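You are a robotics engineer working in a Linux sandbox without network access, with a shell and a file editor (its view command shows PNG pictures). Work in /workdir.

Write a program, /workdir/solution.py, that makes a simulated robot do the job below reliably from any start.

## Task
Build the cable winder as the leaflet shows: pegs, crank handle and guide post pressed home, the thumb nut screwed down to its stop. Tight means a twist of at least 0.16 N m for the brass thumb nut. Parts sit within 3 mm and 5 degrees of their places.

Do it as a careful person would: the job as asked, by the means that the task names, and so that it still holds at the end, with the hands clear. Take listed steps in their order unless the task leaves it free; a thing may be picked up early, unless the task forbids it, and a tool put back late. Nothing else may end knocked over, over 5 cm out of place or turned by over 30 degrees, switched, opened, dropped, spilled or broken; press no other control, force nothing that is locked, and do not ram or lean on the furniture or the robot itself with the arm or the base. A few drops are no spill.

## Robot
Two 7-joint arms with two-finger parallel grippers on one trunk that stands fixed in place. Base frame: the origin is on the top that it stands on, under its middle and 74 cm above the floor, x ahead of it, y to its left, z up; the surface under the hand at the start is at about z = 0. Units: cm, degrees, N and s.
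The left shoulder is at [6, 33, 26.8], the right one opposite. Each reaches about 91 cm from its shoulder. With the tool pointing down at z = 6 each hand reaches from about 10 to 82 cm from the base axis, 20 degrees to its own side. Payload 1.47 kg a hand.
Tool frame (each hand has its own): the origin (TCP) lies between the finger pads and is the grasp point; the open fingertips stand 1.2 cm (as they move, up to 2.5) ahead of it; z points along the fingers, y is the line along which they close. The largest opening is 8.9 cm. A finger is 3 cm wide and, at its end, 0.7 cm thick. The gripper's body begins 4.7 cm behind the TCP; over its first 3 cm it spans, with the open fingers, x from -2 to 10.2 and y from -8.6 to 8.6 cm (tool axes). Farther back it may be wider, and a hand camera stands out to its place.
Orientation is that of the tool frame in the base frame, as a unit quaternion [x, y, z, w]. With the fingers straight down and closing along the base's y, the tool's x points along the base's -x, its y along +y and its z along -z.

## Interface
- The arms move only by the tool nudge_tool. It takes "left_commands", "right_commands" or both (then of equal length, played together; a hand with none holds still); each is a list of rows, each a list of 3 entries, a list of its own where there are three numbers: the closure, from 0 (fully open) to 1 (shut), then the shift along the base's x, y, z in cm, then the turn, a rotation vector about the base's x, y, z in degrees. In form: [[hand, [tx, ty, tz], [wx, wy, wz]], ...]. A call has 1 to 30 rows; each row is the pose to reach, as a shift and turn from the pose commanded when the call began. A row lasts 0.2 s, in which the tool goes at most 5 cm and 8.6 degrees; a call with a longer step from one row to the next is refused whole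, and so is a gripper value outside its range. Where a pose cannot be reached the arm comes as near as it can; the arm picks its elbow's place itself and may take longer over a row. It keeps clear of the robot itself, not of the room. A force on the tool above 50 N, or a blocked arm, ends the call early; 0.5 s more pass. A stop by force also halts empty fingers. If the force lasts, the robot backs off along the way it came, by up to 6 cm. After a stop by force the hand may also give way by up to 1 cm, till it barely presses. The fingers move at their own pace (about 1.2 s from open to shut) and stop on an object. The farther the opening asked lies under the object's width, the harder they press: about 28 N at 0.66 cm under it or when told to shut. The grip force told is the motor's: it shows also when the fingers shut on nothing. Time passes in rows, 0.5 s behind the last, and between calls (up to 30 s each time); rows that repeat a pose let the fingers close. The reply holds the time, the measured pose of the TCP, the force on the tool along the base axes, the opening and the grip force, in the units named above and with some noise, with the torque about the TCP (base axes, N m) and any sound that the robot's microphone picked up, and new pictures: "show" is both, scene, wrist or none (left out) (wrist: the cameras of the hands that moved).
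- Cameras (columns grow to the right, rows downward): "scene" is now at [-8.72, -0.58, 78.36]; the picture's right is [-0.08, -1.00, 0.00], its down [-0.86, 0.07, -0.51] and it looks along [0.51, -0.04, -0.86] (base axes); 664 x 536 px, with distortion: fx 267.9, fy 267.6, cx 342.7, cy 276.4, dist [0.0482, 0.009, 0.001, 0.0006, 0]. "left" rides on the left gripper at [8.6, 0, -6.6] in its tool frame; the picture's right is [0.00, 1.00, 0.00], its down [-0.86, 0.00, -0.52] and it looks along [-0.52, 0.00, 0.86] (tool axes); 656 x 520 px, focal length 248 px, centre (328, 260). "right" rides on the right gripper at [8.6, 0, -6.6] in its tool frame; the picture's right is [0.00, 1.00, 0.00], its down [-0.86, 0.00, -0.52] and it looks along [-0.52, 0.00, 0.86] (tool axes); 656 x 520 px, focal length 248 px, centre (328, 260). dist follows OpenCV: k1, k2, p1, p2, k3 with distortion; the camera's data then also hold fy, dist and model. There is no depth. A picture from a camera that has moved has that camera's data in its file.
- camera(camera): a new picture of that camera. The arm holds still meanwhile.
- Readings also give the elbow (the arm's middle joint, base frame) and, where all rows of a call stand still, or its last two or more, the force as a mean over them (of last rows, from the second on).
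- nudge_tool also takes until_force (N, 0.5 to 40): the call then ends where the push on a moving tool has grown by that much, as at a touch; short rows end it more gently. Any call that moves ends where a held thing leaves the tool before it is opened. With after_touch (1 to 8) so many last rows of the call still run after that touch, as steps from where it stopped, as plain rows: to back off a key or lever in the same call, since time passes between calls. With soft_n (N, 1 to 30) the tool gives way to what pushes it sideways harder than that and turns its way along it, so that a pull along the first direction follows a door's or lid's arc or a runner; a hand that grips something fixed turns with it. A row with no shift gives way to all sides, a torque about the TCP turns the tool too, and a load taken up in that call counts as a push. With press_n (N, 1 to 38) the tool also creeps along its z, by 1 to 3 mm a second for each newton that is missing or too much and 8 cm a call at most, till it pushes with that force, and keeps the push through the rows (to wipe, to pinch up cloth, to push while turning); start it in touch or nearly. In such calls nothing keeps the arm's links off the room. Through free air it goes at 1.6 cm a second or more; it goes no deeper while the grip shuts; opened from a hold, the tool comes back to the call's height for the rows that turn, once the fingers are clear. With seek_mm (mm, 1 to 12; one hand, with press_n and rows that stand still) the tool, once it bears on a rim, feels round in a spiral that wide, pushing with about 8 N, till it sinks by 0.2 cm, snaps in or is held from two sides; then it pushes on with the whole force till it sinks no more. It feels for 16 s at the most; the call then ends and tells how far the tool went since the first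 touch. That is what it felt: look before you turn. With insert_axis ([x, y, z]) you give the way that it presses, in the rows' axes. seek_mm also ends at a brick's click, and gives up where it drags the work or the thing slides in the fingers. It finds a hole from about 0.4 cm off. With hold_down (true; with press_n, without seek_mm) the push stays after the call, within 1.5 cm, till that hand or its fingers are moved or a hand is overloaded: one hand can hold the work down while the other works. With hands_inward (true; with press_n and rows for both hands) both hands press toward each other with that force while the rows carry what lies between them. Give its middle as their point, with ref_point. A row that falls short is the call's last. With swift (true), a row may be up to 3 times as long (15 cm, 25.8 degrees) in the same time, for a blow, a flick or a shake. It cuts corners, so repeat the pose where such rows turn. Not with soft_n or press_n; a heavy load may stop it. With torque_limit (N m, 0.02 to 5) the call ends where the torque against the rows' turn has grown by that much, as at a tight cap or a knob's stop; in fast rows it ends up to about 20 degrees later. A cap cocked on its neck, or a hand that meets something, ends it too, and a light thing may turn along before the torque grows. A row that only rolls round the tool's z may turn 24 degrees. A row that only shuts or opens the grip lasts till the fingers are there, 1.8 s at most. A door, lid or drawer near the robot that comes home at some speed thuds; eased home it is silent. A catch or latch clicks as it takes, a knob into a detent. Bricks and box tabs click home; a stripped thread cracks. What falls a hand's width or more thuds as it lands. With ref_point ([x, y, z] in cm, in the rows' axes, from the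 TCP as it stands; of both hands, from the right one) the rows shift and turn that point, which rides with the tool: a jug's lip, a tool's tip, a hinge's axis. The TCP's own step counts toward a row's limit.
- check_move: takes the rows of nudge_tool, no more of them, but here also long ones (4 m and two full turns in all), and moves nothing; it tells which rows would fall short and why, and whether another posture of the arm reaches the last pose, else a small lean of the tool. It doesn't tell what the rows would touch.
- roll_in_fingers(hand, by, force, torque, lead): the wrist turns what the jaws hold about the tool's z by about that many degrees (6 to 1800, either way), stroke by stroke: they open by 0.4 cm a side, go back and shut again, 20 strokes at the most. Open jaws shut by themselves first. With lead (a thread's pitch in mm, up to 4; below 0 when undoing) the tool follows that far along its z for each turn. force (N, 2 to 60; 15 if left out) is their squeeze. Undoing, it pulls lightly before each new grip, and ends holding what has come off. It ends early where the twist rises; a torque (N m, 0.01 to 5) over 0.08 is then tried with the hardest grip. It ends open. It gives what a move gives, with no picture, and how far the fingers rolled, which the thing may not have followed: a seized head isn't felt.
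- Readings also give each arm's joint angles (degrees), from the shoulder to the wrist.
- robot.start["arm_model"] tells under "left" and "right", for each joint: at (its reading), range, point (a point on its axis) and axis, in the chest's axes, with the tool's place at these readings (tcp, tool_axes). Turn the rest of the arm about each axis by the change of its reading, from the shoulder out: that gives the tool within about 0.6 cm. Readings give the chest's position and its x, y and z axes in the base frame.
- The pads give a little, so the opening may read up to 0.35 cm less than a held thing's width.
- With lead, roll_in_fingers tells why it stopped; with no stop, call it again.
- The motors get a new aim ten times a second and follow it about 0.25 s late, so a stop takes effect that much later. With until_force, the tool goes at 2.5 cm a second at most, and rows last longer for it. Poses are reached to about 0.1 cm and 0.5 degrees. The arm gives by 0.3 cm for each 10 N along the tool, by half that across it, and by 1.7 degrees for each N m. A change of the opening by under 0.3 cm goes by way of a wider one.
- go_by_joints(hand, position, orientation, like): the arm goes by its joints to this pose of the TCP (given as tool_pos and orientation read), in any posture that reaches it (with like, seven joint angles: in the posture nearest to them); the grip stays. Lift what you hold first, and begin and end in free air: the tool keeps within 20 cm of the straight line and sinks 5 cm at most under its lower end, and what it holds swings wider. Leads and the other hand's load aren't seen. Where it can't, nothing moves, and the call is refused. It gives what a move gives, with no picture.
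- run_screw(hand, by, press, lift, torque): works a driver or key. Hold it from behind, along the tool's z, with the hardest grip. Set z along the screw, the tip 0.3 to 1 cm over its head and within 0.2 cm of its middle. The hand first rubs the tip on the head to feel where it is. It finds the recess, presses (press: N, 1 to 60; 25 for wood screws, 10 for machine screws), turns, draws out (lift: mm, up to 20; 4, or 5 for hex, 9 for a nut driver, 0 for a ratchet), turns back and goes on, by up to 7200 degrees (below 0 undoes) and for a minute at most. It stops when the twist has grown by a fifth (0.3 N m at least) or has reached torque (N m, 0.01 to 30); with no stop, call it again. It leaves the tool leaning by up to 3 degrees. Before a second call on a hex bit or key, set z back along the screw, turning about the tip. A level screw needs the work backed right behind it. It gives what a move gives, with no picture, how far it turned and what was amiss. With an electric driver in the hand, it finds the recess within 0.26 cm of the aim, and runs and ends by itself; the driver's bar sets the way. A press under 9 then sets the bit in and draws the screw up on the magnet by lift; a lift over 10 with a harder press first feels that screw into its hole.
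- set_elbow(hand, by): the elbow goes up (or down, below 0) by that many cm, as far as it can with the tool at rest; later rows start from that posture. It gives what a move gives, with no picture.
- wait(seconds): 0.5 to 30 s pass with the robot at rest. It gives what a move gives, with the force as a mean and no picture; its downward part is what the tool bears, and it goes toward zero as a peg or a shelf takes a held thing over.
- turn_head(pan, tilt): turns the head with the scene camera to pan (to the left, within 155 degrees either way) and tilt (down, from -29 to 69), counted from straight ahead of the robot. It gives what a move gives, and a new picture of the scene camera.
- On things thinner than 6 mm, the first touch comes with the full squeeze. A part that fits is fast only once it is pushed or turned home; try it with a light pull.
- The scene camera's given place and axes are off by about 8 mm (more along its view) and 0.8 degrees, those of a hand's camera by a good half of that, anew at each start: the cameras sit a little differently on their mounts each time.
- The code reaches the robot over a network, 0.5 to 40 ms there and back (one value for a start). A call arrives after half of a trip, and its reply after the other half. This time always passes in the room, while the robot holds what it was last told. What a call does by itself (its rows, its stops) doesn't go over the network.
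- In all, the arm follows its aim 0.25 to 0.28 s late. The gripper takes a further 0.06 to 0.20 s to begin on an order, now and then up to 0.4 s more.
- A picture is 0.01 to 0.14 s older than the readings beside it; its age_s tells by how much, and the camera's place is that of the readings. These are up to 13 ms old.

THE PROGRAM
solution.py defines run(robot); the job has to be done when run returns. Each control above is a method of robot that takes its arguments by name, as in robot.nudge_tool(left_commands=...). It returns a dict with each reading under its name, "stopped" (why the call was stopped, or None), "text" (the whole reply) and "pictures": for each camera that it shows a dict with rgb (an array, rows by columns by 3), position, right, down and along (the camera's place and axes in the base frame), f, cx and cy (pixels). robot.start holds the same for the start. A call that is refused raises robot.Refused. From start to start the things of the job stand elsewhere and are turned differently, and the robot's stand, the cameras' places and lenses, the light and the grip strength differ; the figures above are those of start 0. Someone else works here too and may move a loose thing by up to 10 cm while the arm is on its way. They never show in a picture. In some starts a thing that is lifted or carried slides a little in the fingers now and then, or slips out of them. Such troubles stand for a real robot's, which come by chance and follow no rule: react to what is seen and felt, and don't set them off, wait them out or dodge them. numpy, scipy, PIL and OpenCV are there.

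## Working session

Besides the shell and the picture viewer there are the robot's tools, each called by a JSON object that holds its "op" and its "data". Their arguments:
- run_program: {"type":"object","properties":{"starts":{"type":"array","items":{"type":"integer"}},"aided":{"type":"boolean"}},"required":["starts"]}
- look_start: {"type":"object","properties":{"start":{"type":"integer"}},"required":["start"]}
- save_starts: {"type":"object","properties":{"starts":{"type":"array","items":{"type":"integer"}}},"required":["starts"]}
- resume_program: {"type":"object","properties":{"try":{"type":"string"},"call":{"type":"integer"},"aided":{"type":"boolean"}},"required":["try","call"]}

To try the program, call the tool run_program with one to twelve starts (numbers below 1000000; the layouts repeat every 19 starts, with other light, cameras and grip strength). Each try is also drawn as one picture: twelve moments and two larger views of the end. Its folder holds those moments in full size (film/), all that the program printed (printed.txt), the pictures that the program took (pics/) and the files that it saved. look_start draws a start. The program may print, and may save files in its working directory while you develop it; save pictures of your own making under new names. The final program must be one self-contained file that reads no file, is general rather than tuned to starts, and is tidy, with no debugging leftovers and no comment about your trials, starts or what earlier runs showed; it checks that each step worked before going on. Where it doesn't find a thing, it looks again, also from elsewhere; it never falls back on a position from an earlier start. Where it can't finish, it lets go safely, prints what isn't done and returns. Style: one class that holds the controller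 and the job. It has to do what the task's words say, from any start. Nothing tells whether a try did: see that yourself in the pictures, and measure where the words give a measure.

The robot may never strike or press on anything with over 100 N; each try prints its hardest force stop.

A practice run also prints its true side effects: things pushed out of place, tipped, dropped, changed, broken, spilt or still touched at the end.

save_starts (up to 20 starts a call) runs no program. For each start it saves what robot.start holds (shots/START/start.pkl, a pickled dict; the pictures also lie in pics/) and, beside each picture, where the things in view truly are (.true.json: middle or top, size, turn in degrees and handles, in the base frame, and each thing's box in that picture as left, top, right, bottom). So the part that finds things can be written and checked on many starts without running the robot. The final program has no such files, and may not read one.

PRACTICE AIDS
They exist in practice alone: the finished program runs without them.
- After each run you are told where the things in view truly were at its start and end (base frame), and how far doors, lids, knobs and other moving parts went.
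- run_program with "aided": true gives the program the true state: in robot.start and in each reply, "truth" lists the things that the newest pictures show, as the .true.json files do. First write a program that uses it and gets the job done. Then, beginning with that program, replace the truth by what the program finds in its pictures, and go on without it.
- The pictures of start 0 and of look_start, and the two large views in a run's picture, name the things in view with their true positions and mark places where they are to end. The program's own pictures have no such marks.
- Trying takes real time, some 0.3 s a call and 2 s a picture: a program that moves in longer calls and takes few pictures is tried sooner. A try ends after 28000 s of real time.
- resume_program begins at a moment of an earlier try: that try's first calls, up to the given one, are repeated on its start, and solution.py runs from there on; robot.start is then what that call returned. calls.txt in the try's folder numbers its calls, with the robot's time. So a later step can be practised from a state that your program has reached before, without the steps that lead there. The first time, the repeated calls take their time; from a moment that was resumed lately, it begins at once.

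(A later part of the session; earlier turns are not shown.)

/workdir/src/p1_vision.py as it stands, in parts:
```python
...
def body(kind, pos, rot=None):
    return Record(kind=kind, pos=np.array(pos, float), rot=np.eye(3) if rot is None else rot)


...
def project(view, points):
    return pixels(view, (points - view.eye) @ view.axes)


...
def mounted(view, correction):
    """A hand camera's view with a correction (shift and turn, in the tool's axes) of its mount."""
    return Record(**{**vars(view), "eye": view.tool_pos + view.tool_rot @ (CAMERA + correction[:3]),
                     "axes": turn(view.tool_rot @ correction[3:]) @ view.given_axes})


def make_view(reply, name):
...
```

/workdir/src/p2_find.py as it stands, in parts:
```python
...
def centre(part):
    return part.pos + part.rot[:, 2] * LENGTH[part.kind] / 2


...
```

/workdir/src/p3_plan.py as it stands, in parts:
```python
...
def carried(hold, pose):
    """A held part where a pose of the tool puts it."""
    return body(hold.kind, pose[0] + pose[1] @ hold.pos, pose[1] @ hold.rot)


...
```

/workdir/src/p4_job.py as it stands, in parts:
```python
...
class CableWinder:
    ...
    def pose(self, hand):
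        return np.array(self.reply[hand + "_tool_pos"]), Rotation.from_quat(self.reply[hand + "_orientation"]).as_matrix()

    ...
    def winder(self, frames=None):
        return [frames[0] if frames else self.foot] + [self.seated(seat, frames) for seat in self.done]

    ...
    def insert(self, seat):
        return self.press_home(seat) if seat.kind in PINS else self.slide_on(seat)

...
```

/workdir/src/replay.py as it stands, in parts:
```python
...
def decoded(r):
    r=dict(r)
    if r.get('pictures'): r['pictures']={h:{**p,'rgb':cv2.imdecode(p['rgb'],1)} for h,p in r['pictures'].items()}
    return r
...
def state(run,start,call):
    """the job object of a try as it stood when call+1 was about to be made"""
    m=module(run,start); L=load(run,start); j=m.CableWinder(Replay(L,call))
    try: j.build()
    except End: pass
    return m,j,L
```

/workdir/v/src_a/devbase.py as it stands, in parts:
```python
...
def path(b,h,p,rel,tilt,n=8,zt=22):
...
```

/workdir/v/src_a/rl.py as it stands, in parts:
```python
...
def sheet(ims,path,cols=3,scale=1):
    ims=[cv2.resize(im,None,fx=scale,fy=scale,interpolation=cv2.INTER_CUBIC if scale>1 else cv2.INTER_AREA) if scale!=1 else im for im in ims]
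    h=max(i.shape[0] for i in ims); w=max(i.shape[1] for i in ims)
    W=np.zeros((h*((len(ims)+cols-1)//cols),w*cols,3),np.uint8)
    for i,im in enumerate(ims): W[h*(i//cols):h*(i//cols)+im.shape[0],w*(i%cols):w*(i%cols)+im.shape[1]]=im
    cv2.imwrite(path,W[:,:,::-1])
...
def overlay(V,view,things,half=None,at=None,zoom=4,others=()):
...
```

```bash
cd /workdir && grep -v "^   [0-9]* check" runs/019_start17/printed.txt | sed -n '159,183p;246,430p' | cut -c1-190
```

```text
MOUNT right peg at [33.64 -2.77  3.2 ] tilt -0 swing -114 cost 0.9
   135 t281 nudge r 13 [33.63, -2.88, 19.13] F [0.9, -0.5, -1.0] w 1.37 19.7 e56  
   136 t282 nudge r 1 [33.65, -2.91, 19.12] F [-0.5, 0.2, -0.8] w 1.37 19.6 e56 show=wrist  
  * track_hold peg [-0.07 -0.07  4.81] [ 0.    0.01 -1.  ] first 0.77 best 0.77 TRUE [ 0.02 -0.05  2.12] tilt 0/1 err [-0.08  0.    0.05] ['0.77/84']
  * track_winder [32.48  0.08] -162.1 spool [ 0.02 -0.01] -156.9 ['0.89/473']
   137 t286 nudge r 6 [33.7, -2.74, 10.56] F [-1.4, 0.0, 0.4] w 1.37 19.2 e56 until_force=6  
   138 t286 nudge r 1 [33.59, -2.76, 10.0] F [-0.3, -0.4, -1.3] w 1.37 19.6 e56 until_force=6  
   139 t287 nudge r 1 [33.61, -2.74, 10.04] F [0.3, -0.2, -0.1] w 1.37 19.3 e56 show=wrist  
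  * track_hold peg [-0.04 -0.05  4.8 ] [-0.    0.01 -1.  ] first 0.68 best 0.69 TRUE [0.05 0.03 2.14] tilt 0/0 err [-0.09 -0.06  0.02] ['0.38/85']
  * track_winder [32.46  0.09] -162.2 spool [ 0.05 -0.02] -156.3 ['0.83/328']
   140 t288 nudge r 1 [33.73, -2.73, 9.72] F [-0.3, -0.7, 0.1] w 1.37 19.4 e56 until_force=6  
   141 t289 nudge r 1 [33.79, -2.73, 9.45] F [-0.2, -0.3, -0.3] w 1.37 19.4 e56 until_force=6  
   142 t290 nudge r 1 [33.72, -2.79, 9.21] F [0.2, -0.1, -0.1] w 1.37 19.1 e56 until_force=6  
   143 t291 nudge r 1 [33.62, -2.77, 9.22] F [0.7, -0.3, -0.6] w 1.37 19.3 e56 until_force=6  
   144 t293 nudge r 14 [33.67, -2.71, 8.53] F [-0.2, 0.1, 1.8] w 1.37 19.4 e56 until_force=5 stopped in row 9 (right hand): the force on the tool changed by as muc 
   145 t295 nudge r 8 [33.81, -2.63, 7.94] F [-0.4, -2.3, 12.5] w 1.37 19.8 e56 press_n=13  snap
   146 t297 nudge r 3 [33.8, -2.63, 7.99] F [0.2, -0.4, -1.1] w 2.42 0.0 e56  
   147 t299 nudge r 7 [33.58, -2.74, 16.71] F [0.0, -1.0, 0.1] w 2.42 0.0 e57  
   148 t300 nudge r 1 [33.58, -2.72, 16.76] F [0.1, 0.7, 0.1] w 2.42 0.1 e57 show=wrist  
  * is_seated ('peg', False, array([-0.  ,  0.  ,  0.25, -0.  ])) ['0.85/89']
  * complete failed ['0.85/89']
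Trouble: the peg isn't seen at its seat.
RECOVER 
   149 t301 nudge r 3 [33.57, -2.72, 16.75] F [-0.9, 0.7, 0.3] w 2.42 0.0 e57  
   150 t302 nudge r 1 [33.57, -2.73, 17.54] F [0.1, -0.3, 1.0] w 2.42 0.1 e56  
PICK right peg at [ 33.14 -12.51   0.7 ] tilt 0 swing -130 cost 0.5
   208 t411 nudge r 20 [33.14, -9.11, 17.56] F [0.4, -0.4, -0.5] w 3.18 0.0 e56  
   209 t412 nudge r 1 [33.03, -9.13, 17.45] F [0.7, 0.0, 0.9] w 3.18 0.1 e56  
   210 t412 nudge r 1 [33.03, -9.13, 17.46] F [0.2, 0.2, -0.4] w 3.18 0.0 e56 show=wrist  
  * track_part [ 33.18 -12.57   0.7 ] ['0.68/93']
   211 t418 nudge r 9 [33.13, -9.23, 5.32] F [-0.4, -0.2, 0.1] w 3.18 0.1 e56 until_force=6  
   212 t419 nudge r 1 [33.08, -9.21, 5.27] F [0.3, -0.3, -1.5] w 3.18 0.0 e56 show=wrist  
  * track_part [ 33.21 -12.53   0.7 ] ['0.60/86']
   213 t420 nudge r 1 [33.14, -9.16, 4.81] F [-0.1, 0.0, -0.2] w 3.18 0.0 e56 until_force=6  
   214 t421 nudge r 1 [33.12, -9.15, 3.33] F [0.9, -0.6, 0.8] w 3.18 0.0 e56 until_force=6  
   215 t422 nudge r 1 [33.16, -9.1, 2.81] F [0.7, 1.1, 0.4] w 3.18 0.1 e56 until_force=6  
   216 t423 nudge r 3 [33.15, -9.1, 2.79] F [0.3, -0.2, -0.2] w 1.35 19.7 e56  
   217 t424 nudge r 1 [33.15, -9.1, 2.79] F [0.0, 0.3, -0.6] w 1.35 20.0 e56 show=wrist  
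  * track_hold peg [ 3.41 -0.04  2.11] [-1.   -0.   -0.01] first 0.52 best 0.56 TRUE [ 0.81 -0.02  2.09] tilt 90/89 err [-0.04 -0.02  0.01] ['0.29/95']
   218 t427 nudge r 10 [33.1, -9.13, 17.41] F [0.3, -0.1, 0.3] w 1.35 20.5 e56  
SET_DOWN 
   225 t431 nudge r 17 [28.45, 10.0, 17.5] F [-0.4, 0.2, -0.3] w 1.35 19.8 e56  
   226 t432 nudge r 1 [28.47, 9.98, 17.5] F [-0.4, -0.1, -0.6] w 1.35 20.5 e56 show=wrist  
  * track_hold peg [ 3.42 -0.06  1.94] [-1.   -0.    0.02] first 0.75 best 0.75 TRUE [ 0.81 -0.01  2.01] tilt 91/92 err [-0.03 -0.06 -0.02] ['0.75/95']
   227 t438 nudge r 9 [28.48, 9.94, 4.68] F [-0.9, -0.6, 0.6] w 1.35 20.1 e53 until_force=6  
   228 t439 nudge r 1 [28.56, 9.92, 3.45] F [0.2, -0.6, 0.0] w 1.35 19.6 e52 until_force=6  
   229 t442 nudge r 13 [28.54, 9.9, 2.77] F [0.9, 0.2, 0.1] w 1.35 20.5 e52 until_force=2 stopped in row 10 (right hand): the force on the tool changed by as mu 
   230 t443 nudge r 3 [28.54, 9.9, 2.76] F [0.3, -0.9, 1.0] w 3.17 0.1 e52  
   231 t446 nudge r 10 [28.55, 9.87, 17.51] F [0.0, 0.2, -0.6] w 3.17 0.0 e55  
PICK right peg at [31.9 10.   0.7] tilt 55 swing -64 cost 0.0
   234 t449 nudge r 12 [27.21, 10.09, 17.52] F [0.3, -0.8, -0.4] w 3.17 0.0 e55  
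   235 t450 nudge r 1 [27.22, 10.09, 17.52] F [0.2, 0.2, -0.2] w 3.17 0.1 e55 show=wrist  
  * track_part [26.63  9.96  0.7 ] ['0.56/112']
PICK right peg at [26.63  9.96  0.7 ] tilt 18 swing -62 cost 0.5
   237 t453 nudge r 9 [30.73, 9.84, 17.48] F [0.2, -0.2, 0.9] w 3.17 0.1 e56  
   238 t453 nudge r 1 [30.69, 9.86, 17.49] F [0.0, -0.6, 0.4] w 3.17 0.1 e56 show=wrist  
  * track_part [31.94  9.88  0.7 ] ['0.53/110']
PICK right peg at [31.94  9.88  0.7 ] tilt 55 swing -64 cost 0.0
   241 t456 nudge r 9 [27.29, 9.86, 17.46] F [-0.3, -0.2, -0.9] w 3.17 0.1 e55  
   242 t457 nudge r 1 [27.31, 9.86, 17.46] F [-1.1, 0.4, 0.0] w 3.17 0.0 e55 show=wrist  
  * track_part [26.6   9.99  0.7 ] ['0.58/112']
PICK right peg at [26.6   9.99  0.7 ] tilt 18 swing -62 cost 0.4
   244 t460 nudge r 9 [30.69, 9.87, 17.55] F [0.3, 0.1, 0.4] w 3.17 0.2 e55  
   245 t460 nudge r 1 [30.66, 9.87, 17.56] F [-0.3, -0.2, 0.3] w 3.17 0.1 e55 show=wrist  
  * track_part [26.63 10.02  0.7 ] ['0.52/110']
   246 t466 nudge r 9 [30.63, 9.89, 5.24] F [-0.7, -0.3, 0.6] w 3.17 0.1 e53 until_force=6  
   247 t467 nudge r 1 [30.62, 9.86, 5.19] F [0.9, -0.1, 0.5] w 3.17 0.1 e53 show=wrist  
  * track_part [31.93 10.11  0.7 ] ['0.63/108']
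PICK right peg at [31.93 10.11  0.7 ] tilt 55 swing -63 cost 0.0
   250 t470 nudge r 12 [27.32, 10.04, 17.49] F [-0.8, 0.3, -1.2] w 3.17 0.1 e55  
   251 t471 nudge r 1 [27.35, 10.01, 17.48] F [0.0, 0.7, 0.1] w 3.17 0.0 e55 show=wrist  
  * track_part [31.86 10.14  0.7 ] ['0.60/112']
   252 t476 nudge r 9 [27.25, 9.89, 5.23] F [-0.5, -0.7, -0.1] w 3.17 0.0 e52 until_force=6  
   253 t477 nudge r 1 [27.23, 9.87, 5.23] F [-0.2, 0.8, 0.0] w 3.17 0.0 e52 show=wrist  
  * track_part [31.87  9.98  0.7 ] ['0.76/110']
   254 t478 nudge r 1 [27.23, 9.92, 4.74] F [0.7, 0.2, 0.5] w 3.17 0.1 e51 until_force=6  
   255 t479 nudge r 1 [27.22, 10.0, 3.54] F [1.1, 0.0, -0.4] w 3.17 0.0 e50 until_force=6  
   256 t480 nudge r 1 [27.23, 9.93, 2.9] F [-0.6, 0.0, 0.5] w 3.17 0.1 e50 until_force=6  
   257 t482 nudge r 3 [27.23, 9.93, 2.89] F [-1.2, 0.3, -0.3] w 1.36 19.9 e50  
   258 t482 nudge r 1 [27.23, 9.93, 2.89] F [0.1, -0.6, 0.3] w 1.36 20.6 e50 show=wrist  
  * track_hold peg [ 0.9  -0.02  5.08] [-0.58 -0.01 -0.82] first 0.68 best 0.69 TRUE [-0.6   0.05  2.95] tilt 90/90 err [-0.02 -0.11 -0.03] ['0.53/83']
   259 t485 nudge r 10 [27.27, 9.93, 17.54] F [-0.4, -0.6, -0.2] w 1.36 20.7 e56  
MOUNT right peg at [30.97  2.66  3.2 ] tilt -35 swing 62 cost 1.3
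   261 t490 nudge r 20 [29.36, 5.99, 18.62] F [0.8, -0.1, 0.6] w 1.36 20.5 e55  
   262 t492 nudge r 7 [29.97, 4.62, 18.92] F [0.3, 0.4, 1.0] w 1.36 20.2 e54  
   263 t493 nudge r 1 [29.98, 4.61, 18.94] F [0.2, 0.0, -0.3] w 1.36 19.9 e54 show=wrist  
  * track_hold peg [ 0.9  -0.05  5.06] [-0.58 -0.01 -0.82] first 0.65 best 0.67 TRUE [-0.58 -0.02  2.92] tilt 1/0 err [-0.05 -0.06 -0.01] ['0.36/100']
  * track_winder [32.47 -0.12] -161.7 spool [-0.07  0.04] -152.3 ['0.71/592']
   264 t497 nudge r 6 [29.96, 4.57, 10.33] F [0.7, -0.2, -0.3] w 1.36 20.4 e52 until_force=6  
   265 t498 nudge r 1 [30.06, 4.55, 9.91] F [0.3, 0.4, -1.2] w 1.36 20.2 e52 until_force=6  
   266 t498 nudge r 1 [30.06, 4.54, 9.9] F [-0.1, 0.0, 0.7] w 1.36 20.5 e52 show=wrist  
  * track_hold peg [ 1.26 -0.01  4.84] [-0.67 -0.01 -0.74] first 0.58 best 0.75 TRUE [-0.58  0.05  2.99] tilt 1/7 err [ 0.07 -0.08 -0.1 ] ['0.59/87']
  * track_winder [32.45 -0.1 ] -160.9 spool [-0.04  0.04] -150.5 ['0.69/399']
   267 t500 nudge r 2 [29.94, 4.61, 9.38] F [-0.4, 0.2, -0.3] w 1.36 20.3 e50 until_force=6  
   268 t501 nudge r 1 [29.85, 4.59, 9.06] F [-0.8, 0.1, 0.0] w 1.36 20.4 e50 until_force=6  
   269 t501 nudge r 1 [29.86, 4.59, 8.94] F [-0.7, 0.4, -0.1] w 1.36 19.9 e50 until_force=6  
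   270 t502 nudge r 1 [29.86, 4.57, 8.81] F [0.1, 0.4, -0.2] w 1.36 20.6 e50 until_force=6  
   271 t504 nudge r 14 [29.85, 4.64, 8.58] F [-0.9, 0.2, 1.6] w 1.36 20.8 e50 until_force=5 stopped in row 6 (right hand): the force on the tool changed by as muc 
   272 t506 nudge r 8 [29.86, 4.86, 8.46] F [-1.3, 2.0, 12.7] w 1.36 20.6 e50 press_n=13  
   273 t507 nudge r 4 [29.83, 4.58, 9.63] F [-0.7, 0.7, -1.5] w 1.36 20.2 e50  
   274 t508 nudge r 1 [29.75, 4.59, 10.23] F [-0.7, 0.5, 0.2] w 1.36 19.8 e51 until_force=6  
   275 t509 nudge r 1 [29.82, 4.63, 9.63] F [0.4, -0.1, -0.5] w 1.36 20.4 e50 until_force=6  
   276 t510 nudge r 1 [29.81, 4.61, 9.64] F [0.7, -0.3, -0.5] w 1.36 20.0 e50 show=wrist  
  * track_hold peg [ 1.22 -0.07  4.8 ] [-0.67  0.   -0.74] first 0.54 best 0.62 TRUE [-0.67 -0.05  2.98] tilt 10/1 err [ 0.11 -0.01 -0.13] ['0.52/78']
  * track_winder [32.44 -0.2 ] -160.7 spool [0.02 0.04] -148.3 ['0.63/420']
   277 t511 nudge r 1 [29.79, 4.49, 9.27] F [-0.4, 0.2, 0.0] w 1.36 20.8 e50 until_force=6  
   278 t512 nudge r 1 [29.77, 4.44, 9.01] F [0.2, -0.3, -0.9] w 1.36 20.5 e51 until_force=6  
   279 t512 nudge r 1 [29.75, 4.36, 8.86] F [-1.1, -1.1, -0.1] w 1.36 20.9 e51 until_force=6  
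   280 t513 nudge r 1 [29.7, 4.4, 8.74] F [-0.1, 0.4, -0.7] w 1.36 19.5 e50 until_force=6  
   281 t515 nudge r 14 [29.76, 4.46, 8.59] F [0.3, -0.1, 1.3] w 1.36 20.6 e50 until_force=5 stopped in row 5 (right hand): the force on the tool changed by as muc 
   282 t517 nudge r 8 [29.8, 4.7, 8.47] F [-0.8, 0.3, 12.1] w 1.36 20.2 e50 press_n=13  
   283 t518 nudge r 4 [29.74, 4.44, 9.46] F [0.0, -0.1, 0.1] w 1.36 20.4 e51  
   284 t519 nudge r 1 [29.73, 4.43, 10.19] F [0.0, 0.1, -0.2] w 1.36 20.7 e51 until_force=6  
   285 t520 nudge r 1 [29.68, 4.41, 9.52] F [-0.5, -0.2, -0.5] w 1.36 20.3 e51 until_force=6  
   286 t520 nudge r 1 [29.67, 4.4, 9.52] F [0.3, 0.5, 0.3] w 1.36 20.5 e51 show=wrist  
  * track_hold peg [ 1.21 -0.06  4.8 ] [-0.67  0.01 -0.74] first 0.67 best 0.67 TRUE [-0.67  0.03  2.95] tilt 11/0 err [ 0.1  -0.07 -0.11] ['0.57/70']
  * track_winder [32.48 -0.12] -160.6 spool [-0.01  0.03] -147.5 ['0.61/420']
   287 t522 nudge r 1 [29.72, 4.37, 9.29] F [0.3, -0.6, 0.6] w 1.36 20.0 e51 until_force=6  
   288 t522 nudge r 1 [29.72, 4.37, 9.06] F [-0.4, 0.6, 0.5] w 1.36 20.0 e51 until_force=6  
   289 t523 nudge r 1 [29.74, 4.37, 8.87] F [0.5, 0.5, 0.8] w 1.36 20.2 e51 until_force=6  
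   290 t524 nudge r 1 [29.71, 4.37, 8.72] F [0.1, 0.2, 0.9] w 1.36 20.1 e51 until_force=6  
   291 t525 nudge r 13 [29.71, 4.46, 8.55] F [-1.0, -0.2, 0.8] w 1.36 20.2 e51 until_force=5 stopped in row 5 (right hand): the force on the tool changed by as muc 
   292 t528 nudge r 8 [29.73, 4.63, 8.47] F [-0.6, 0.8, 12.0] w 1.36 20.5 e51 press_n=13  
   293 t529 nudge r 4 [29.66, 4.37, 9.55] F [-0.4, 0.3, -0.8] w 1.36 20.0 e51  
   294 t530 nudge r 1 [29.67, 4.45, 10.12] F [0.7, 0.0, -0.2] w 1.36 19.8 e51 until_force=6  
   295 t530 nudge r 1 [29.7, 4.47, 9.57] F [-0.8, 0.7, 0.0] w 1.36 20.3 e51 until_force=6  
   296 t531 nudge r 1 [29.69, 4.46, 9.58] F [-0.5, -1.0, 0.3] w 1.36 20.4 e51 show=wrist  
  * track_hold peg [ 1.2  -0.06  4.78] [-0.67  0.01 -0.74] first 0.66 best 0.67 TRUE [-0.69 -0.05  3.01] tilt 12/0 err [ 0.11  0.01 -0.19] ['0.45/75']
  * track_winder [32.49 -0.13] -160.4 spool [-0.02  0.01] -148.1 ['0.65/423']
   297 t532 nudge r 1 [29.71, 4.38, 9.22] F [0.5, 0.2, 0.1] w 1.36 20.3 e51 until_force=6  
   298 t533 nudge r 1 [29.56, 4.5, 9.02] F [-0.1, -0.1, 0.2] w 1.36 19.9 e50 until_force=6  
   299 t534 nudge r 1 [29.7, 4.45, 8.82] F [0.3, -0.5, 1.1] w 1.36 20.1 e51 until_force=6  
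   300 t534 nudge r 1 [29.65, 4.45, 8.78] F [0.0, 0.7, -0.2] w 1.36 20.3 e50 until_force=6  
   301 t536 nudge r 14 [29.65, 4.55, 8.53] F [-1.4, 0.5, 2.2] w 1.36 20.1 e50 until_force=5 stopped in row 6 (right hand): the force on the tool changed by as muc 
   302 t538 nudge r 8 [29.67, 4.75, 8.43] F [-0.8, 1.4, 12.9] w 1.36 19.9 e50 press_n=13  
   303 t540 nudge r 4 [29.67, 4.45, 9.58] F [-0.7, 0.4, 0.0] w 1.36 20.4 e50  
   304 t540 nudge r 1 [29.68, 4.53, 10.17] F [-0.4, -0.1, 0.2] w 1.36 20.4 e51 until_force=6  
   305 t541 nudge r 1 [29.67, 4.39, 9.54] F [-0.2, 0.3, 0.8] w 1.36 20.0 e51 until_force=6  
   306 t542 nudge r 1 [29.67, 4.38, 9.54] F [0.2, -0.3, -0.3] w 1.36 20.4 e51 show=wrist  
  * track_hold peg [ 1.21 -0.08  4.79] [-0.67  0.02 -0.74] first 0.65 best 0.65 TRUE [-0.71 -0.01  3.01] tilt 13/0 err [ 0.14 -0.03 -0.18] ['0.51/73']
  * track_winder [32.49 -0.18] -160.3 spool [0.   0.02] -147.0 ['0.67/420']
   307 t543 nudge r 1 [29.57, 4.49, 9.25] F [-0.3, -0.4, 0.3] w 1.36 20.0 e51 until_force=6  
   308 t544 nudge r 1 [29.57, 4.37, 8.9] F [-0.9, 0.2, 0.0] w 1.36 19.8 e51 until_force=6  
   309 t544 nudge r 1 [29.57, 4.38, 8.92] F [-0.2, 0.7, 0.6] w 1.36 20.0 e51 until_force=6  
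   310 t545 nudge r 1 [29.45, 4.38, 8.71] F [0.3, 0.9, -0.3] w 1.36 20.7 e51 until_force=6  
   311 t547 nudge r 14 [29.48, 4.44, 8.51] F [0.9, -0.2, 1.1] w 1.36 20.6 e51 until_force=5 stopped in row 6 (right hand): the force on the tool changed by as muc 
   312 t549 nudge r 8 [29.49, 4.57, 8.39] F [-2.0, 0.6, 13.2] w 1.38 20.1 e51 press_n=13  
   313 t550 nudge r 4 [29.52, 4.37, 9.63] F [0.4, -0.5, 0.1] w 1.35 20.3 e51  
   314 t551 nudge r 1 [29.55, 4.29, 10.1] F [0.4, 0.4, -0.1] w 1.35 20.4 e51 until_force=6  
   315 t552 nudge r 1 [29.66, 4.35, 9.54] F [-0.4, 0.0, 0.0] w 1.35 20.0 e51 until_force=6  
   316 t553 nudge r 1 [29.64, 4.34, 9.54] F [0.2, 0.6, 0.2] w 1.35 20.1 e51 show=wrist  
  * track_hold peg [ 0.56 -0.07  5.19] [-0.48  0.   -0.88] first 0.48 best 0.60 TRUE [-0.71 -0.    2.99] tilt 15/14 err [ 0.02 -0.06 -0.12] ['0.35/77']
  * track_winder [32.48 -0.16] -160.3 spool [-0.01  0.02] -146.9 ['0.64/423']
   317 t554 nudge r 3 [29.84, 3.98, 9.73] F [-0.4, -0.5, -0.6] w 1.35 20.0 e53 until_force=6  
   318 t555 nudge r 1 [29.97, 4.04, 9.45] F [-0.6, -0.5, 0.6] w 1.35 20.2 e53 until_force=6  
   319 t556 nudge r 1 [29.98, 4.04, 9.36] F [-0.2, 0.3, 0.7] w 1.35 20.6 e53 until_force=6  
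   320 t557 nudge r 1 [29.87, 4.04, 9.23] F [0.2, -0.2, -0.6] w 1.35 20.4 e53 until_force=6  
   321 t558 nudge r 14 [29.88, 4.04, 9.06] F [0.5, 0.0, 1.1] w 1.35 20.4 e53 until_force=5 stopped in row 5 (right hand): the force on the tool changed by as muc 
   322 t560 nudge r 8 [29.92, 4.22, 8.97] F [-1.3, -0.2, 12.4] w 1.35 20.1 e53 press_n=13  
   323 t562 nudge r 4 [29.83, 3.93, 10.02] F [0.4, -0.5, 0.3] w 1.35 20.7 e53  
Trouble: the peg doesn't go in.
RECOVER 
   324 t564 nudge r 7 [29.89, 3.92, 19.06] F [-0.4, -0.5, 0.2] w 1.35 20.5 e55  
SURVEY 
   326 t568 nudge r 17 [23.96, -10.09, 23.06] F [-0.4, -0.5, -0.2] w 1.35 20.2 e55  
   327 t568 nudge r 1 [23.96, -10.09, 23.05] F [1.0, 0.0, -0.1] w 1.35 20.7 e56 show=wrist  
   329 t572 nudge r 17 [38.04, -0.19, 22.95] F [-0.3, -0.5, -0.5] w 1.35 20.6 e57  
   330 t573 nudge r 1 [38.03, -0.19, 22.96] F [1.0, 0.2, 0.2] w 1.35 21.0 e57 show=wrist  
   332 t578 nudge r 19 [40.03, -18.13, 23.01] F [0.4, 0.3, 0.4] w 1.35 20.1 e54  
   333 t578 nudge r 1 [40.03, -18.13, 22.97] F [-0.2, -0.4, -0.5] w 1.35 20.3 e54 show=wrist  
   335 t583 nudge r 19 [27.93, -26.13, 23.01] F [0.4, -0.8, -0.5] w 1.35 20.1 e49  
   336 t584 nudge r 1 [27.94, -26.13, 23.01] F [-0.3, 0.1, 0.5] w 1.35 20.5 e49 show=wrist  
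   337 t587 nudge r 12 [29.99, -56.19, 30.09] F [-0.4, 0.5, 0.7] w 1.35 20.4 e53  
   339 t591 nudge l 20 [36.01, 30.67, 26.47] F [0.4, -0.2, 0.2] w 0.55 0.0 e51  
   340 t596 nudge l 19 [24.02, 9.86, 23.04] F [0.7, -0.3, 0.8] w 0.55 0.1 e55  
   341 t596 nudge l 1 [24.03, 9.87, 23.05] F [0.7, -0.2, -0.3] w 0.55 0.0 e55 show=wrist  
   343 t600 nudge l 17 [37.9, -0.13, 22.99] F [0.3, 0.3, -0.4] w 0.55 0.2 e56  
   344 t601 nudge l 1 [37.93, -0.13, 23.01] F [0.5, -0.3, 0.3] w 0.55 0.0 e56 show=wrist  
   346 t605 nudge l 19 [40.05, 17.78, 22.98] F [0.0, -0.6, 1.1] w 0.55 0.1 e54  
   347 t606 nudge l 1 [40.06, 17.77, 22.98] F [-1.0, 0.4, -0.1] w 0.55 0.0 e54 show=wrist  
   349 t610 nudge l 19 [28.01, 25.9, 23.03] F [0.3, 0.0, -0.4] w 0.55 0.1 e50  
   350 t611 nudge l 1 [27.98, 25.89, 23.0] F [-0.6, 0.6, -0.4] w 0.55 0.1 e50 show=wrist  
  * take_stock missing []; block[ 31.47 -19.48  -0.  ] yellow[35.82 23.91  0.  ] nut[44.42 -3.84 -0.  ] post[ 15.36 -21.82   0.  ] handle[ 16.42 -18.13   0.  ] ['0.72/531']
   351 t615 nudge r 1 [30.01, -56.14, 30.09] F [0.5, 0.5, -1.0] w 1.35 19.9 e53  
   352 t618 nudge l 12 [29.91, 55.99, 30.05] F [0.3, 0.0, -0.2] w 0.55 0.1 e52  
MOUNT right peg at [30.96  2.54  3.2 ] tilt -28 swing 63 cost 0.4
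   354 t623 nudge r 20 [36.01, -18.38, 23.08] F [0.8, 0.9, 0.3] w 1.35 20.1 e57  
   355 t625 nudge r 11 [29.93, 4.3, 18.98] F [-1.1, -1.1, -0.3] w 1.35 20.1 e55  
   356 t626 nudge r 1 [29.97, 4.25, 18.99] F [0.1, 0.2, -0.6] w 1.35 20.0 e55 show=wrist  
  * track_hold peg [ 0.49 -0.1   5.17] [-0.46  0.01 -0.89] first 0.63 best 0.71 TRUE [-0.75 -0.05  3.03] tilt 3/1 err [ 0.02 -0.02 -0.19] ['0.34/93']
  * track_winder [32.5  -0.08] -161.8 spool [-0.01  0.04] -150.4 ['0.81/590']
   357 t630 nudge r 6 [30.11, 4.22, 10.7] F [-0.3, -1.3, -1.1] w 1.35 20.6 e53 until_force=6  
   358 t631 nudge r 1 [30.14, 4.27, 9.97] F [0.0, -0.2, -0.8] w 1.35 20.3 e53 until_force=6  
   359 t632 nudge r 1 [30.13, 4.28, 9.99] F [0.8, 0.4, -0.7] w 1.35 20.3 e53 show=wrist  
  * track_hold peg [ 0.53 -0.07  5.18] [-0.47  0.   -0.88] first 0.60 best 0.70 TRUE [-0.75 -0.02  2.97] tilt 2/1 err [ 0.03 -0.03 -0.11] ['0.58/85']
  * track_winder [32.47 -0.14] -161.5 spool [-0.01  0.06] -149.8 ['0.70/377']
   360 t633 nudge r 1 [30.03, 4.35, 9.73] F [-0.2, -0.1, -0.1] w 1.35 20.2 e53 until_force=6  
   361 t634 nudge r 1 [30.06, 4.27, 9.47] F [0.1, 0.0, -0.3] w 1.35 20.4 e53 until_force=6  
   362 t634 nudge r 1 [30.03, 4.25, 9.35] F [-0.3, -0.2, -0.7] w 1.35 20.4 e53 until_force=6  
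   363 t635 nudge r 1 [30.01, 4.27, 9.1] F [0.5, -0.1, -0.8] w 1.35 19.9 e53 until_force=6  
   364 t636 nudge r 13 [30.05, 4.35, 9.05] F [-0.1, -0.5, 1.2] w 1.35 19.9 e53 until_force=5 stopped in row 4 (right hand): the force on the tool changed by as muc 
   365 t639 nudge r 8 [29.99, 4.47, 8.15] F [-1.0, -0.4, 6.8] w 1.35 20.0 e53 press_n=13  snap
   366 t640 nudge r 3 [29.98, 4.48, 8.16] F [-0.2, 0.6, 0.3] w 2.4 0.0 e53  
   367 t642 nudge r 7 [29.97, 4.26, 17.12] F [0.3, 0.3, -0.7] w 2.4 0.0 e55  
   368 t643 nudge r 1 [29.98, 4.28, 17.1] F [0.2, -0.9, 0.9] w 2.4 0.0 e55 show=wrist  
  * is_seated ('peg', True, array([-0.01, -0.  ,  0.2 , -0.  ])) ['0.89/85']
The peg is mounted.
  * complete [32.46 -0.09] -161.8 spool -151.3 ['0.89/85']
   369 t649 nudge r 20 [35.98, -37.66, 25.58] F [0.1, 0.2, -0.1] w 2.4 0.0 e55  
   370 t652 nudge r 11 [30.0, -56.0, 30.03] F [-0.9, 0.2, 0.1] w 2.4 0.0 e53  
```

```bash
cd /workdir && cat > t20.py <<'E'
import sys,re,glob,numpy as np
run=sys.argv[1]
rows={}
for f in sorted(glob.glob(f'runs/{run}_start*/printed.txt')):
    s=f.split('start')[1].split('/')[0]; prev=None
    for l in open(f):
        if l.startswith('PICK'): prev=None
        m=re.match(r'  \* track_hold (\w+) \[(.*?)\] \[(.*?)\] first (\S+) best (\S+) TRUE \[(.*?)\] tilt (\S+)/(\S+) err \[(.*?)\]',l)
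        if m:
            k=m[1]; T=np.array(m[6].split(),float); e=np.array(m[9].split(),float)
            if prev is not None and np.linalg.norm(T-prev)>.2: print('SLIDE',s,k,prev,T,'tilt',m[7],m[8],'err',e,m[4],m[5])
            prev=T
            rows.setdefault(k,[]).append([*e,float(m[4]),float(m[5])])
            if np.abs(e).max()>.2 or abs(float(m[7])-float(m[8]))>3: print('ERR',s,l.strip()[:170])
for k,r in rows.items():
    r=np.array(r); print(k,len(r),'mean',r.mean(0).round(2),'sd',r.std(0).round(2),'min first',r[:,3].min())
E
python3 t20.py 019; grep -h "is_seated" runs/019_start*/printed.txt | grep -v "False, array(\[.*\])) \['0\.[0-4]" | sed 's/array//' | awk '{print}' | cut -c14-90 | sort | awk 'NR%1==0' | head -150
```

```text
SLIDE 11 peg [0.07 0.02 2.17] [0.07 0.01 2.37] tilt 0 0 err [-0.04 -0.    0.  ] 0.85 0.85
ERR 17 * track_hold peg [ 1.17 -0.05  5.07] [-0.31 -0.   -0.95] first 0.74 best 0.74 TRUE [0.59 0.   2.49] tilt 0/0 err [-0.23 -0.06  0.07] ['0.74/89']
ERR 17 * track_hold peg [ 1.23 -0.06  5.08] [-0.32  0.   -0.95] first 0.71 best 0.72 TRUE [0.59 0.01 2.52] tilt 0/1 err [-0.21 -0.05  0.06] ['0.44/82']
ERR 17 * track_hold peg [ 1.26 -0.01  4.84] [-0.67 -0.01 -0.74] first 0.58 best 0.75 TRUE [-0.58  0.05  2.99] tilt 1/7 err [ 0.07 -0.08 -0.1 ] ['0.59/87']
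ERR 17 * track_hold peg [ 1.22 -0.07  4.8 ] [-0.67  0.   -0.74] first 0.54 best 0.62 TRUE [-0.67 -0.05  2.98] tilt 10/1 err [ 0.11 -0.01 -0.13] ['0.52/78']
ERR 17 * track_hold peg [ 1.21 -0.06  4.8 ] [-0.67  0.01 -0.74] first 0.67 best 0.67 TRUE [-0.67  0.03  2.95] tilt 11/0 err [ 0.1  -0.07 -0.11] ['0.57/70']
ERR 17 * track_hold peg [ 1.2  -0.06  4.78] [-0.67  0.01 -0.74] first 0.66 best 0.67 TRUE [-0.69 -0.05  3.01] tilt 12/0 err [ 0.11  0.01 -0.19] ['0.45/75']
ERR 17 * track_hold peg [ 1.21 -0.08  4.79] [-0.67  0.02 -0.74] first 0.65 best 0.65 TRUE [-0.71 -0.01  3.01] tilt 13/0 err [ 0.14 -0.03 -0.18] ['0.51/73']
ERR 5 * track_hold peg [ 2.45 -0.01  4.75] [-0.58  0.02 -0.81] first 0.75 best 0.75 TRUE [ 1.19 -0.05  2.43] tilt 0/1 err [-0.27  0.1   0.18] ['0.75/90']
ERR 5 * track_hold peg [ 2.47 -0.01  4.75] [-0.58  0.02 -0.81] first 0.60 best 0.64 TRUE [ 1.13 -0.04  2.41] tilt 1/0 err [-0.21  0.1   0.19] ['0.45/84']
ERR 5 * track_hold post [ 2.26 -0.1   7.42] [-0.64  0.02 -0.76] first 0.53 best 0.79 TRUE [ 0.44 -0.09  4.25] tilt 87/95 err [-0.47  0.07  0.46] ['0.69/109']
ERR 5 * track_hold post [ 2.15 -0.08  7.42] [-0.63  0.03 -0.77] first 0.74 best 0.74 TRUE [ 0.42 -0.05  4.17] tilt 9/1 err [-0.53  0.06  0.51] ['0.74/105']
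ring 36 mean [0.01 0.01 0.01 0.82 0.83] sd [0.08 0.03 0.05 0.08 0.06] min first 0.6
blue 38 mean [ 0.01 -0.    0.03  0.79  0.8 ] sd [0.04 0.04 0.04 0.07 0.05] min first 0.65
peg 157 mean [-0.05  0.    0.04  0.76  0.77] sd [0.07 0.05 0.06 0.08 0.07] min first 0.43
yellow 38 mean [-0.01  0.    0.04  0.83  0.83] sd [0.04 0.04 0.04 0.05 0.04] min first 0.7
nut 36 mean [ 0.03 -0.    0.02  0.79  0.79] sd [0.05 0.04 0.03 0.06 0.06] min first 0.64
handle 36 mean [-0.06 -0.01  0.03  0.84  0.84] sd [0.06 0.05 0.04 0.08 0.07] min first 0.66
post 41 mean [-0.09  0.02  0.06  0.85  0.86] sd [0.11 0.05 0.11 0.09 0.06] min first 0.53
 ('blue', True, ([ 0.  ,  0.  , -0.03, -0.  ])) ['0.92/256']
 ('blue', True, ([ 0.  ,  0.01, -0.03,  0.06])) ['0.92/272']
 ('blue', True, ([ 0.01,  0.01, -0.03,  0.04])) ['0.90/259']
 ('blue', True, ([ 0.01, -0.01, -0.03, -0.03])) ['0.92/271']
 ('blue', True, ([ 0.01, -0.01, -0.05, -0.06])) ['0.93/272']
 ('blue', True, ([-0.  ,  0.01, -0.02, -0.02])) ['0.90/257']
 ('blue', True, ([-0.  ,  0.02, -0.08,  0.04])) ['0.88/255']
 ('blue', True, ([-0.,  0.,  0.,  0.])) ['0.90/273']
 ('blue', True, ([-0.01,  0.  , -0.03, -0.03])) ['0.92/258']
 ('blue', True, ([-0.01,  0.  , -0.05, -0.04])) ['0.92/254']
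 ('blue', True, ([-0.01,  0.01, -0.03,  0.01])) ['0.90/271']
 ('blue', True, ([-0.02,  0.01, -0.05, -0.09])) ['0.90/255']
 ('handle', False, ([ 0.02, -0.02,  0.17, -0.  ])) ['0.53/51']
 ('handle', True, ([ 0.01,  0.  , -0.03, -0.  ])) ['0.84/68']
 ('handle', True, ([ 0.01,  0.01, -0.14, -0.  ])) ['0.96/57']
 ('handle', True, ([ 0.01, -0.  ,  0.08,  0.  ])) ['0.72/64']
 ('handle', True, ([ 0.05, -0.04,  0.04,  0.  ])) ['0.81/246']
 ('handle', True, ([-0.  ,  0.  ,  0.05, -0.  ])) ['0.83/65']
 ('handle', True, ([-0.  ,  0.  , -0.02,  0.  ])) ['0.97/60']
 ('handle', True, ([-0.  , -0.  , -0.07,  0.  ])) ['0.96/57']
 ('handle', True, ([-0.01,  0.  ,  0.06,  0.  ])) ['0.87/70']
 ('handle', True, ([-0.01, -0.  ,  0.01,  0.  ])) ['0.94/65']
 ('handle', True, ([-0.01, -0.01, -0.01,  0.  ])) ['0.94/64']
 ('handle', True, ([-0.01, -0.01, -0.01,  0.  ])) ['0.94/65']
 ('handle', True, ([0.01, 0.03, 0.07, 0.  ])) ['0.88/50']
 ('nut', True, ([ 0.  ,  0.01, -0.02,  0.  ])) ['0.87/85']
 ('nut', True, ([ 0.  ,  0.01, -0.03,  0.  ])) ['0.87/86']
 ('nut', True, ([ 0.  ,  0.02, -0.06,  0.  ])) ['0.85/86']
 ('nut', True, ([ 0.01, -0.01, -0.02, -0.  ])) ['0.94/86']
 ('nut', True, ([ 0.02,  0.01, -0.03,  0.  ])) ['0.92/85']
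 ('nut', True, ([-0.  ,  0.01, -0.03,  0.  ])) ['0.91/86']
 ('nut', True, ([-0.  , -0.  , -0.06,  0.  ])) ['0.93/85']
 ('nut', True, ([-0.  , -0.02, -0.03,  0.  ])) ['0.95/85']
 ('nut', True, ([-0.01,  0.  , -0.04,  0.  ])) ['0.86/85']
 ('nut', True, ([-0.01, -0.  , -0.06,  0.  ])) ['0.92/85']
 ('nut', True, ([-0.02,  0.01,  0.02,  0.  ])) ['0.79/85']
 ('nut', True, ([0.  , 0.01, 0.02, 0.  ])) ['0.76/86']
 ('peg', False, ([-0.  ,  0.  ,  0.25, -0.  ])) ['0.85/89']
 ('peg', True, ([ 0.  ,  0.  ,  0.01, -0.  ])) ['0.93/88']
 ('peg', True, ([ 0.  ,  0.  ,  0.05, -0.  ])) ['0.92/87']
 ('peg', True, ([ 0.  ,  0.  ,  0.06, -0.  ])) ['0.96/84']
 ('peg', True, ([ 0.  ,  0.  ,  0.07, -0.  ])) ['0.84/84']
 ('peg', True, ([ 0.  ,  0.  ,  0.08, -0.  ])) ['0.95/84']
 ('peg', True, ([ 0.  ,  0.  ,  0.09, -0.  ])) ['0.88/85']
 ('peg', True, ([ 0.  ,  0.  , -0.01, -0.  ])) ['0.91/89']
 ('peg', True, ([ 0.  ,  0.  , -0.01, -0.  ])) ['0.92/88']
 ('peg', True, ([ 0.  ,  0.01,  0.05, -0.  ])) ['0.98/85']
 ('peg', True, ([ 0.  ,  0.01, -0.1 , -0.  ])) ['0.90/73']
 ('peg', True, ([ 0.  , -0.  ,  0.01, -0.  ])) ['0.93/87']
 ('peg', True, ([ 0.  , -0.  ,  0.02, -0.  ])) ['0.79/85']
 ('peg', True, ([ 0.  , -0.  ,  0.03, -0.  ])) ['0.95/85']
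 ('peg', True, ([ 0.  , -0.  ,  0.05, -0.  ])) ['0.89/89']
 ('peg', True, ([ 0.  , -0.  ,  0.06, -0.  ])) ['0.90/84']
 ('peg', True, ([ 0.  , -0.  ,  0.07, -0.  ])) ['0.76/89']
 ('peg', True, ([ 0.  , -0.  ,  0.07, -0.  ])) ['0.91/86']
 ('peg', True, ([ 0.  , -0.  , -0.01, -0.  ])) ['0.92/89']
 ('peg', True, ([ 0.  , -0.  , -0.04, -0.  ])) ['0.70/56']
 ('peg', True, ([ 0.  , -0.  , -0.05, -0.  ])) ['0.89/89']
 ('peg', True, ([-0.  ,  0.  ,  0.01,  0.  ])) ['0.87/84']
 ('peg', True, ([-0.  ,  0.  ,  0.02, -0.  ])) ['0.91/90']
 ('peg', True, ([-0.  ,  0.  ,  0.02, -0.  ])) ['0.95/88']
 ('peg', True, ([-0.  ,  0.  ,  0.04, -0.  ])) ['0.89/89']
 ('peg', True, ([-0.  ,  0.  ,  0.05, -0.  ])) ['0.95/88']
 ('peg', True, ([-0.  ,  0.  ,  0.07, -0.  ])) ['0.85/89']
 ('peg', True, ([-0.  ,  0.  ,  0.08, -0.  ])) ['0.85/89']
 ('peg', True, ([-0.  ,  0.  ,  0.09, -0.  ])) ['0.92/89']
 ('peg', True, ([-0.  ,  0.  ,  0.16, -0.  ])) ['0.93/87']
 ('peg', True, ([-0.  ,  0.  ,  0.18, -0.  ])) ['0.91/90']
 ('peg', True, ([-0.  ,  0.  , -0.02, -0.  ])) ['0.87/90']
 ('peg', True, ([-0.  , -0.  ,  0.06, -0.  ])) ['0.94/84']
 ('peg', True, ([-0.  , -0.  ,  0.07, -0.  ])) ['0.97/90']
 ('peg', True, ([-0.  , -0.  ,  0.08, -0.  ])) ['0.89/89']
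 ('peg', True, ([-0.  , -0.  ,  0.12,  0.  ])) ['0.85/89']
 ('peg', True, ([-0.  , -0.  ,  0.14, -0.  ])) ['0.89/88']
 ('peg', True, ([-0.  , -0.01, -0.14, -0.  ])) ['0.93/76']
 ('peg', True, ([-0. , -0. ,  0.1, -0. ])) ['0.87/89']
 ('peg', True, ([-0. , -0. ,  0.1, -0. ])) ['0.88/88']
 ('peg', True, ([-0. , -0. ,  0.1, -0. ])) ['0.96/89']
 ('peg', True, ([-0.01, -0.  ,  0.06,  0.  ])) ['0.92/90']
 ('peg', True, ([-0.01, -0.  ,  0.1 , -0.  ])) ['0.79/86']
 ('peg', True, ([-0.01, -0.  ,  0.18, -0.  ])) ['0.88/86']
 ('peg', True, ([-0.01, -0.  ,  0.2 , -0.  ])) ['0.89/85']
 ('peg', True, ([-0.03,  0.03,  0.09, -0.  ])) ['0.85/427']
 ('peg', True, ([0.  , 0.  , 0.07, 0.  ])) ['0.96/91']
 ('peg', True, ([0.  , 0.  , 0.16, 0.  ])) ['0.90/88']
 ('peg', True, ([0.  , 0.01, 0.04, 0.  ])) ['0.92/88']
 ('post', False, ([0.02, 0.02, 0.2 , 0.  ])) ['0.82/91']
 ('post', True, ([ 0.  ,  0.  , -0.03,  0.  ])) ['0.92/91']
 ('post', True, ([ 0.  ,  0.  , -0.03, -0.  ])) ['0.99/89']
 ('post', True, ([ 0.  , -0.  , -0.06, -0.  ])) ['0.98/90']
 ('post', True, ([ 0.  , -0.01,  0.08, -0.  ])) ['0.98/90']
 ('post', True, ([ 0.01,  0.02, -0.04,  0.  ])) ['0.86/97']
 ('post', True, ([ 0.01, -0.  , -0.11, -0.  ])) ['0.97/79']
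 ('post', True, ([ 0.01, -0.01,  0.1 ,  0.  ])) ['0.95/91']
 ('post', True, ([-0.  ,  0.1 ,  0.11,  0.  ])) ['0.79/523']
 ('post', True, ([-0.01,  0.  , -0.14,  0.  ])) ['0.76/84']
 ('post', True, ([0.01, 0.01, 0.06, 0.  ])) ['0.80/90']
 ('ring', True, ([ 0.  ,  0.  ,  0.01, -0.  ])) ['0.81/74']
 ('ring', True, ([ 0.  ,  0.  , -0.02, -0.  ])) ['0.89/75']
 ('ring', True, ([ 0.  ,  0.  , -0.03,  0.  ])) ['0.93/75']
 ('ring', True, ([ 0.  ,  0.  , -0.03, -0.  ])) ['0.92/75']
 ('ring', True, ([ 0.  , -0.01, -0.07,  0.  ])) ['0.96/75']
 ('ring', True, ([-0.  , -0.  , -0.01, -0.  ])) ['0.83/75']
 ('ring', True, ([-0.  , -0.  , -0.01, -0.  ])) ['0.89/74']
 ('ring', True, ([-0.  , -0.  , -0.01, -0.  ])) ['0.95/75']
 ('ring', True, ([-0.  , -0.  , -0.04, -0.  ])) ['0.97/75']
 ('ring', True, ([-0.  , -0.01, -0.04,  0.  ])) ['0.92/75']
 ('ring', True, ([-0., -0., -0., -0.])) ['0.92/75']
 ('ring', True, ([-0.01,  0.  , -0.05,  0.  ])) ['0.87/76']
 ('yellow', True, ([ 0.01,  0.01, -0.02, -0.01])) ['0.90/284']
 ('yellow', True, ([-0.  , -0.  ,  0.03,  0.1 ])) ['0.91/285']
 ('yellow', True, ([-0.  , -0.01,  0.01, -0.02])) ['0.93/285']
 ('yellow', True, ([-0.  , -0.01,  0.03, -0.05])) ['0.89/284']
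 ('yellow', True, ([-0.,  0.,  0., -0.])) ['0.91/279']
 ('yellow', True, ([-0.01,  0.02, -0.01,  0.03])) ['0.89/286']
 ('yellow', True, ([-0.01,  0.03,  0.06, -0.04])) ['0.95/286']
 ('yellow', True, ([-0.01, -0.01,  0.01,  0.06])) ['0.92/286']
 ('yellow', True, ([-0.01, -0.01,  0.05,  0.08])) ['0.90/284']
 ('yellow', True, ([-0.01, -0.02, -0.03, -0.04])) ['0.89/286']
 ('yellow', True, ([-0.01, -0.03,  0.09,  0.19])) ['0.92/286']
 ('yellow', True, ([0.01, 0.01, 0.08, 0.43])) ['0.79/284']
```

```bash
cd /workdir && cat > t21.py <<'E'
import sys; sys.path.insert(0,'src')
from replay import *; from rl import sheet,overlay
m,j,L=state(19,17,266)
print(j.hold.pos,j.grasp.pos)
ims=[]
import copy
g=None
for call in (263,266,276):
    m,j,L=state(19,17,call-1) if call==263 else (m,j,L)
    if g is None: g=j.grasp
    j.reply=decoded(L[call][2]); v=m.mounted(m.make_view(j.reply,'right'),j.correction['right'])
    part=m.carried(g,j.pose('right'))
    ims.append(overlay(m,v,[part],half=70,others=j.winder()))
    at=m.project(v,m.centre(part)[None])[0]
    ims.append(overlay(m,v,[m.body('peg',[0,0,-100])],half=70,at=at))
sheet(ims,'v/a.png',cols=2,scale=.9)
E
python3 t21.py
```

```text
The ring is mounted.
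The blue is mounted.
The peg is mounted.
Trouble: the peg isn't seen at its seat.
The peg is mounted.
MISMATCH 236 nudge_tool ['right_commands', 'until_force'] check_move ['right_commands']Traceback (most recent call last):
  File "/workdir/t21.py", line 4, in <module>
    print(j.hold.pos,j.grasp.pos)
          ^^^^^^^^^^
AttributeError: 'NoneType' object has no attribute 'pos'
```

```bash
cd /workdir && cat > t21.py <<'E'
import sys; sys.path.insert(0,'src')
from replay import *; from rl import sheet,overlay
m,j,L=state(19,17,230)
ims=[]
ax=np.array([-.58,-.01,-.82]); ax/=np.linalg.norm(ax); rot=np.stack([np.cross([0,1,0],ax),[0,1,0],ax],1)
g=m.Record(kind='peg',pos=np.array([.9,-.02,5.08]),rot=rot,width=1.36)
for call in (263,266,276):
    j.reply=decoded(L[call][2]); v=m.mounted(m.make_view(j.reply,'right'),j.correction['right'])
    part=m.carried(g,j.pose('right'))
    at=m.project(v,m.centre(part)[None])[0]
    ims.append(overlay(m,v,[part],half=70,at=at,others=j.winder()))
    ims.append(overlay(m,v,[m.body('peg',[0,0,-100])],half=70,at=at))
sheet(ims,'v/a.png',cols=2,scale=.9)
E
python3 t21.py
```

```text
The ring is mounted.
The blue is mounted.
The peg is mounted.
Trouble: the peg isn't seen at its seat.
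The peg is mounted.
```

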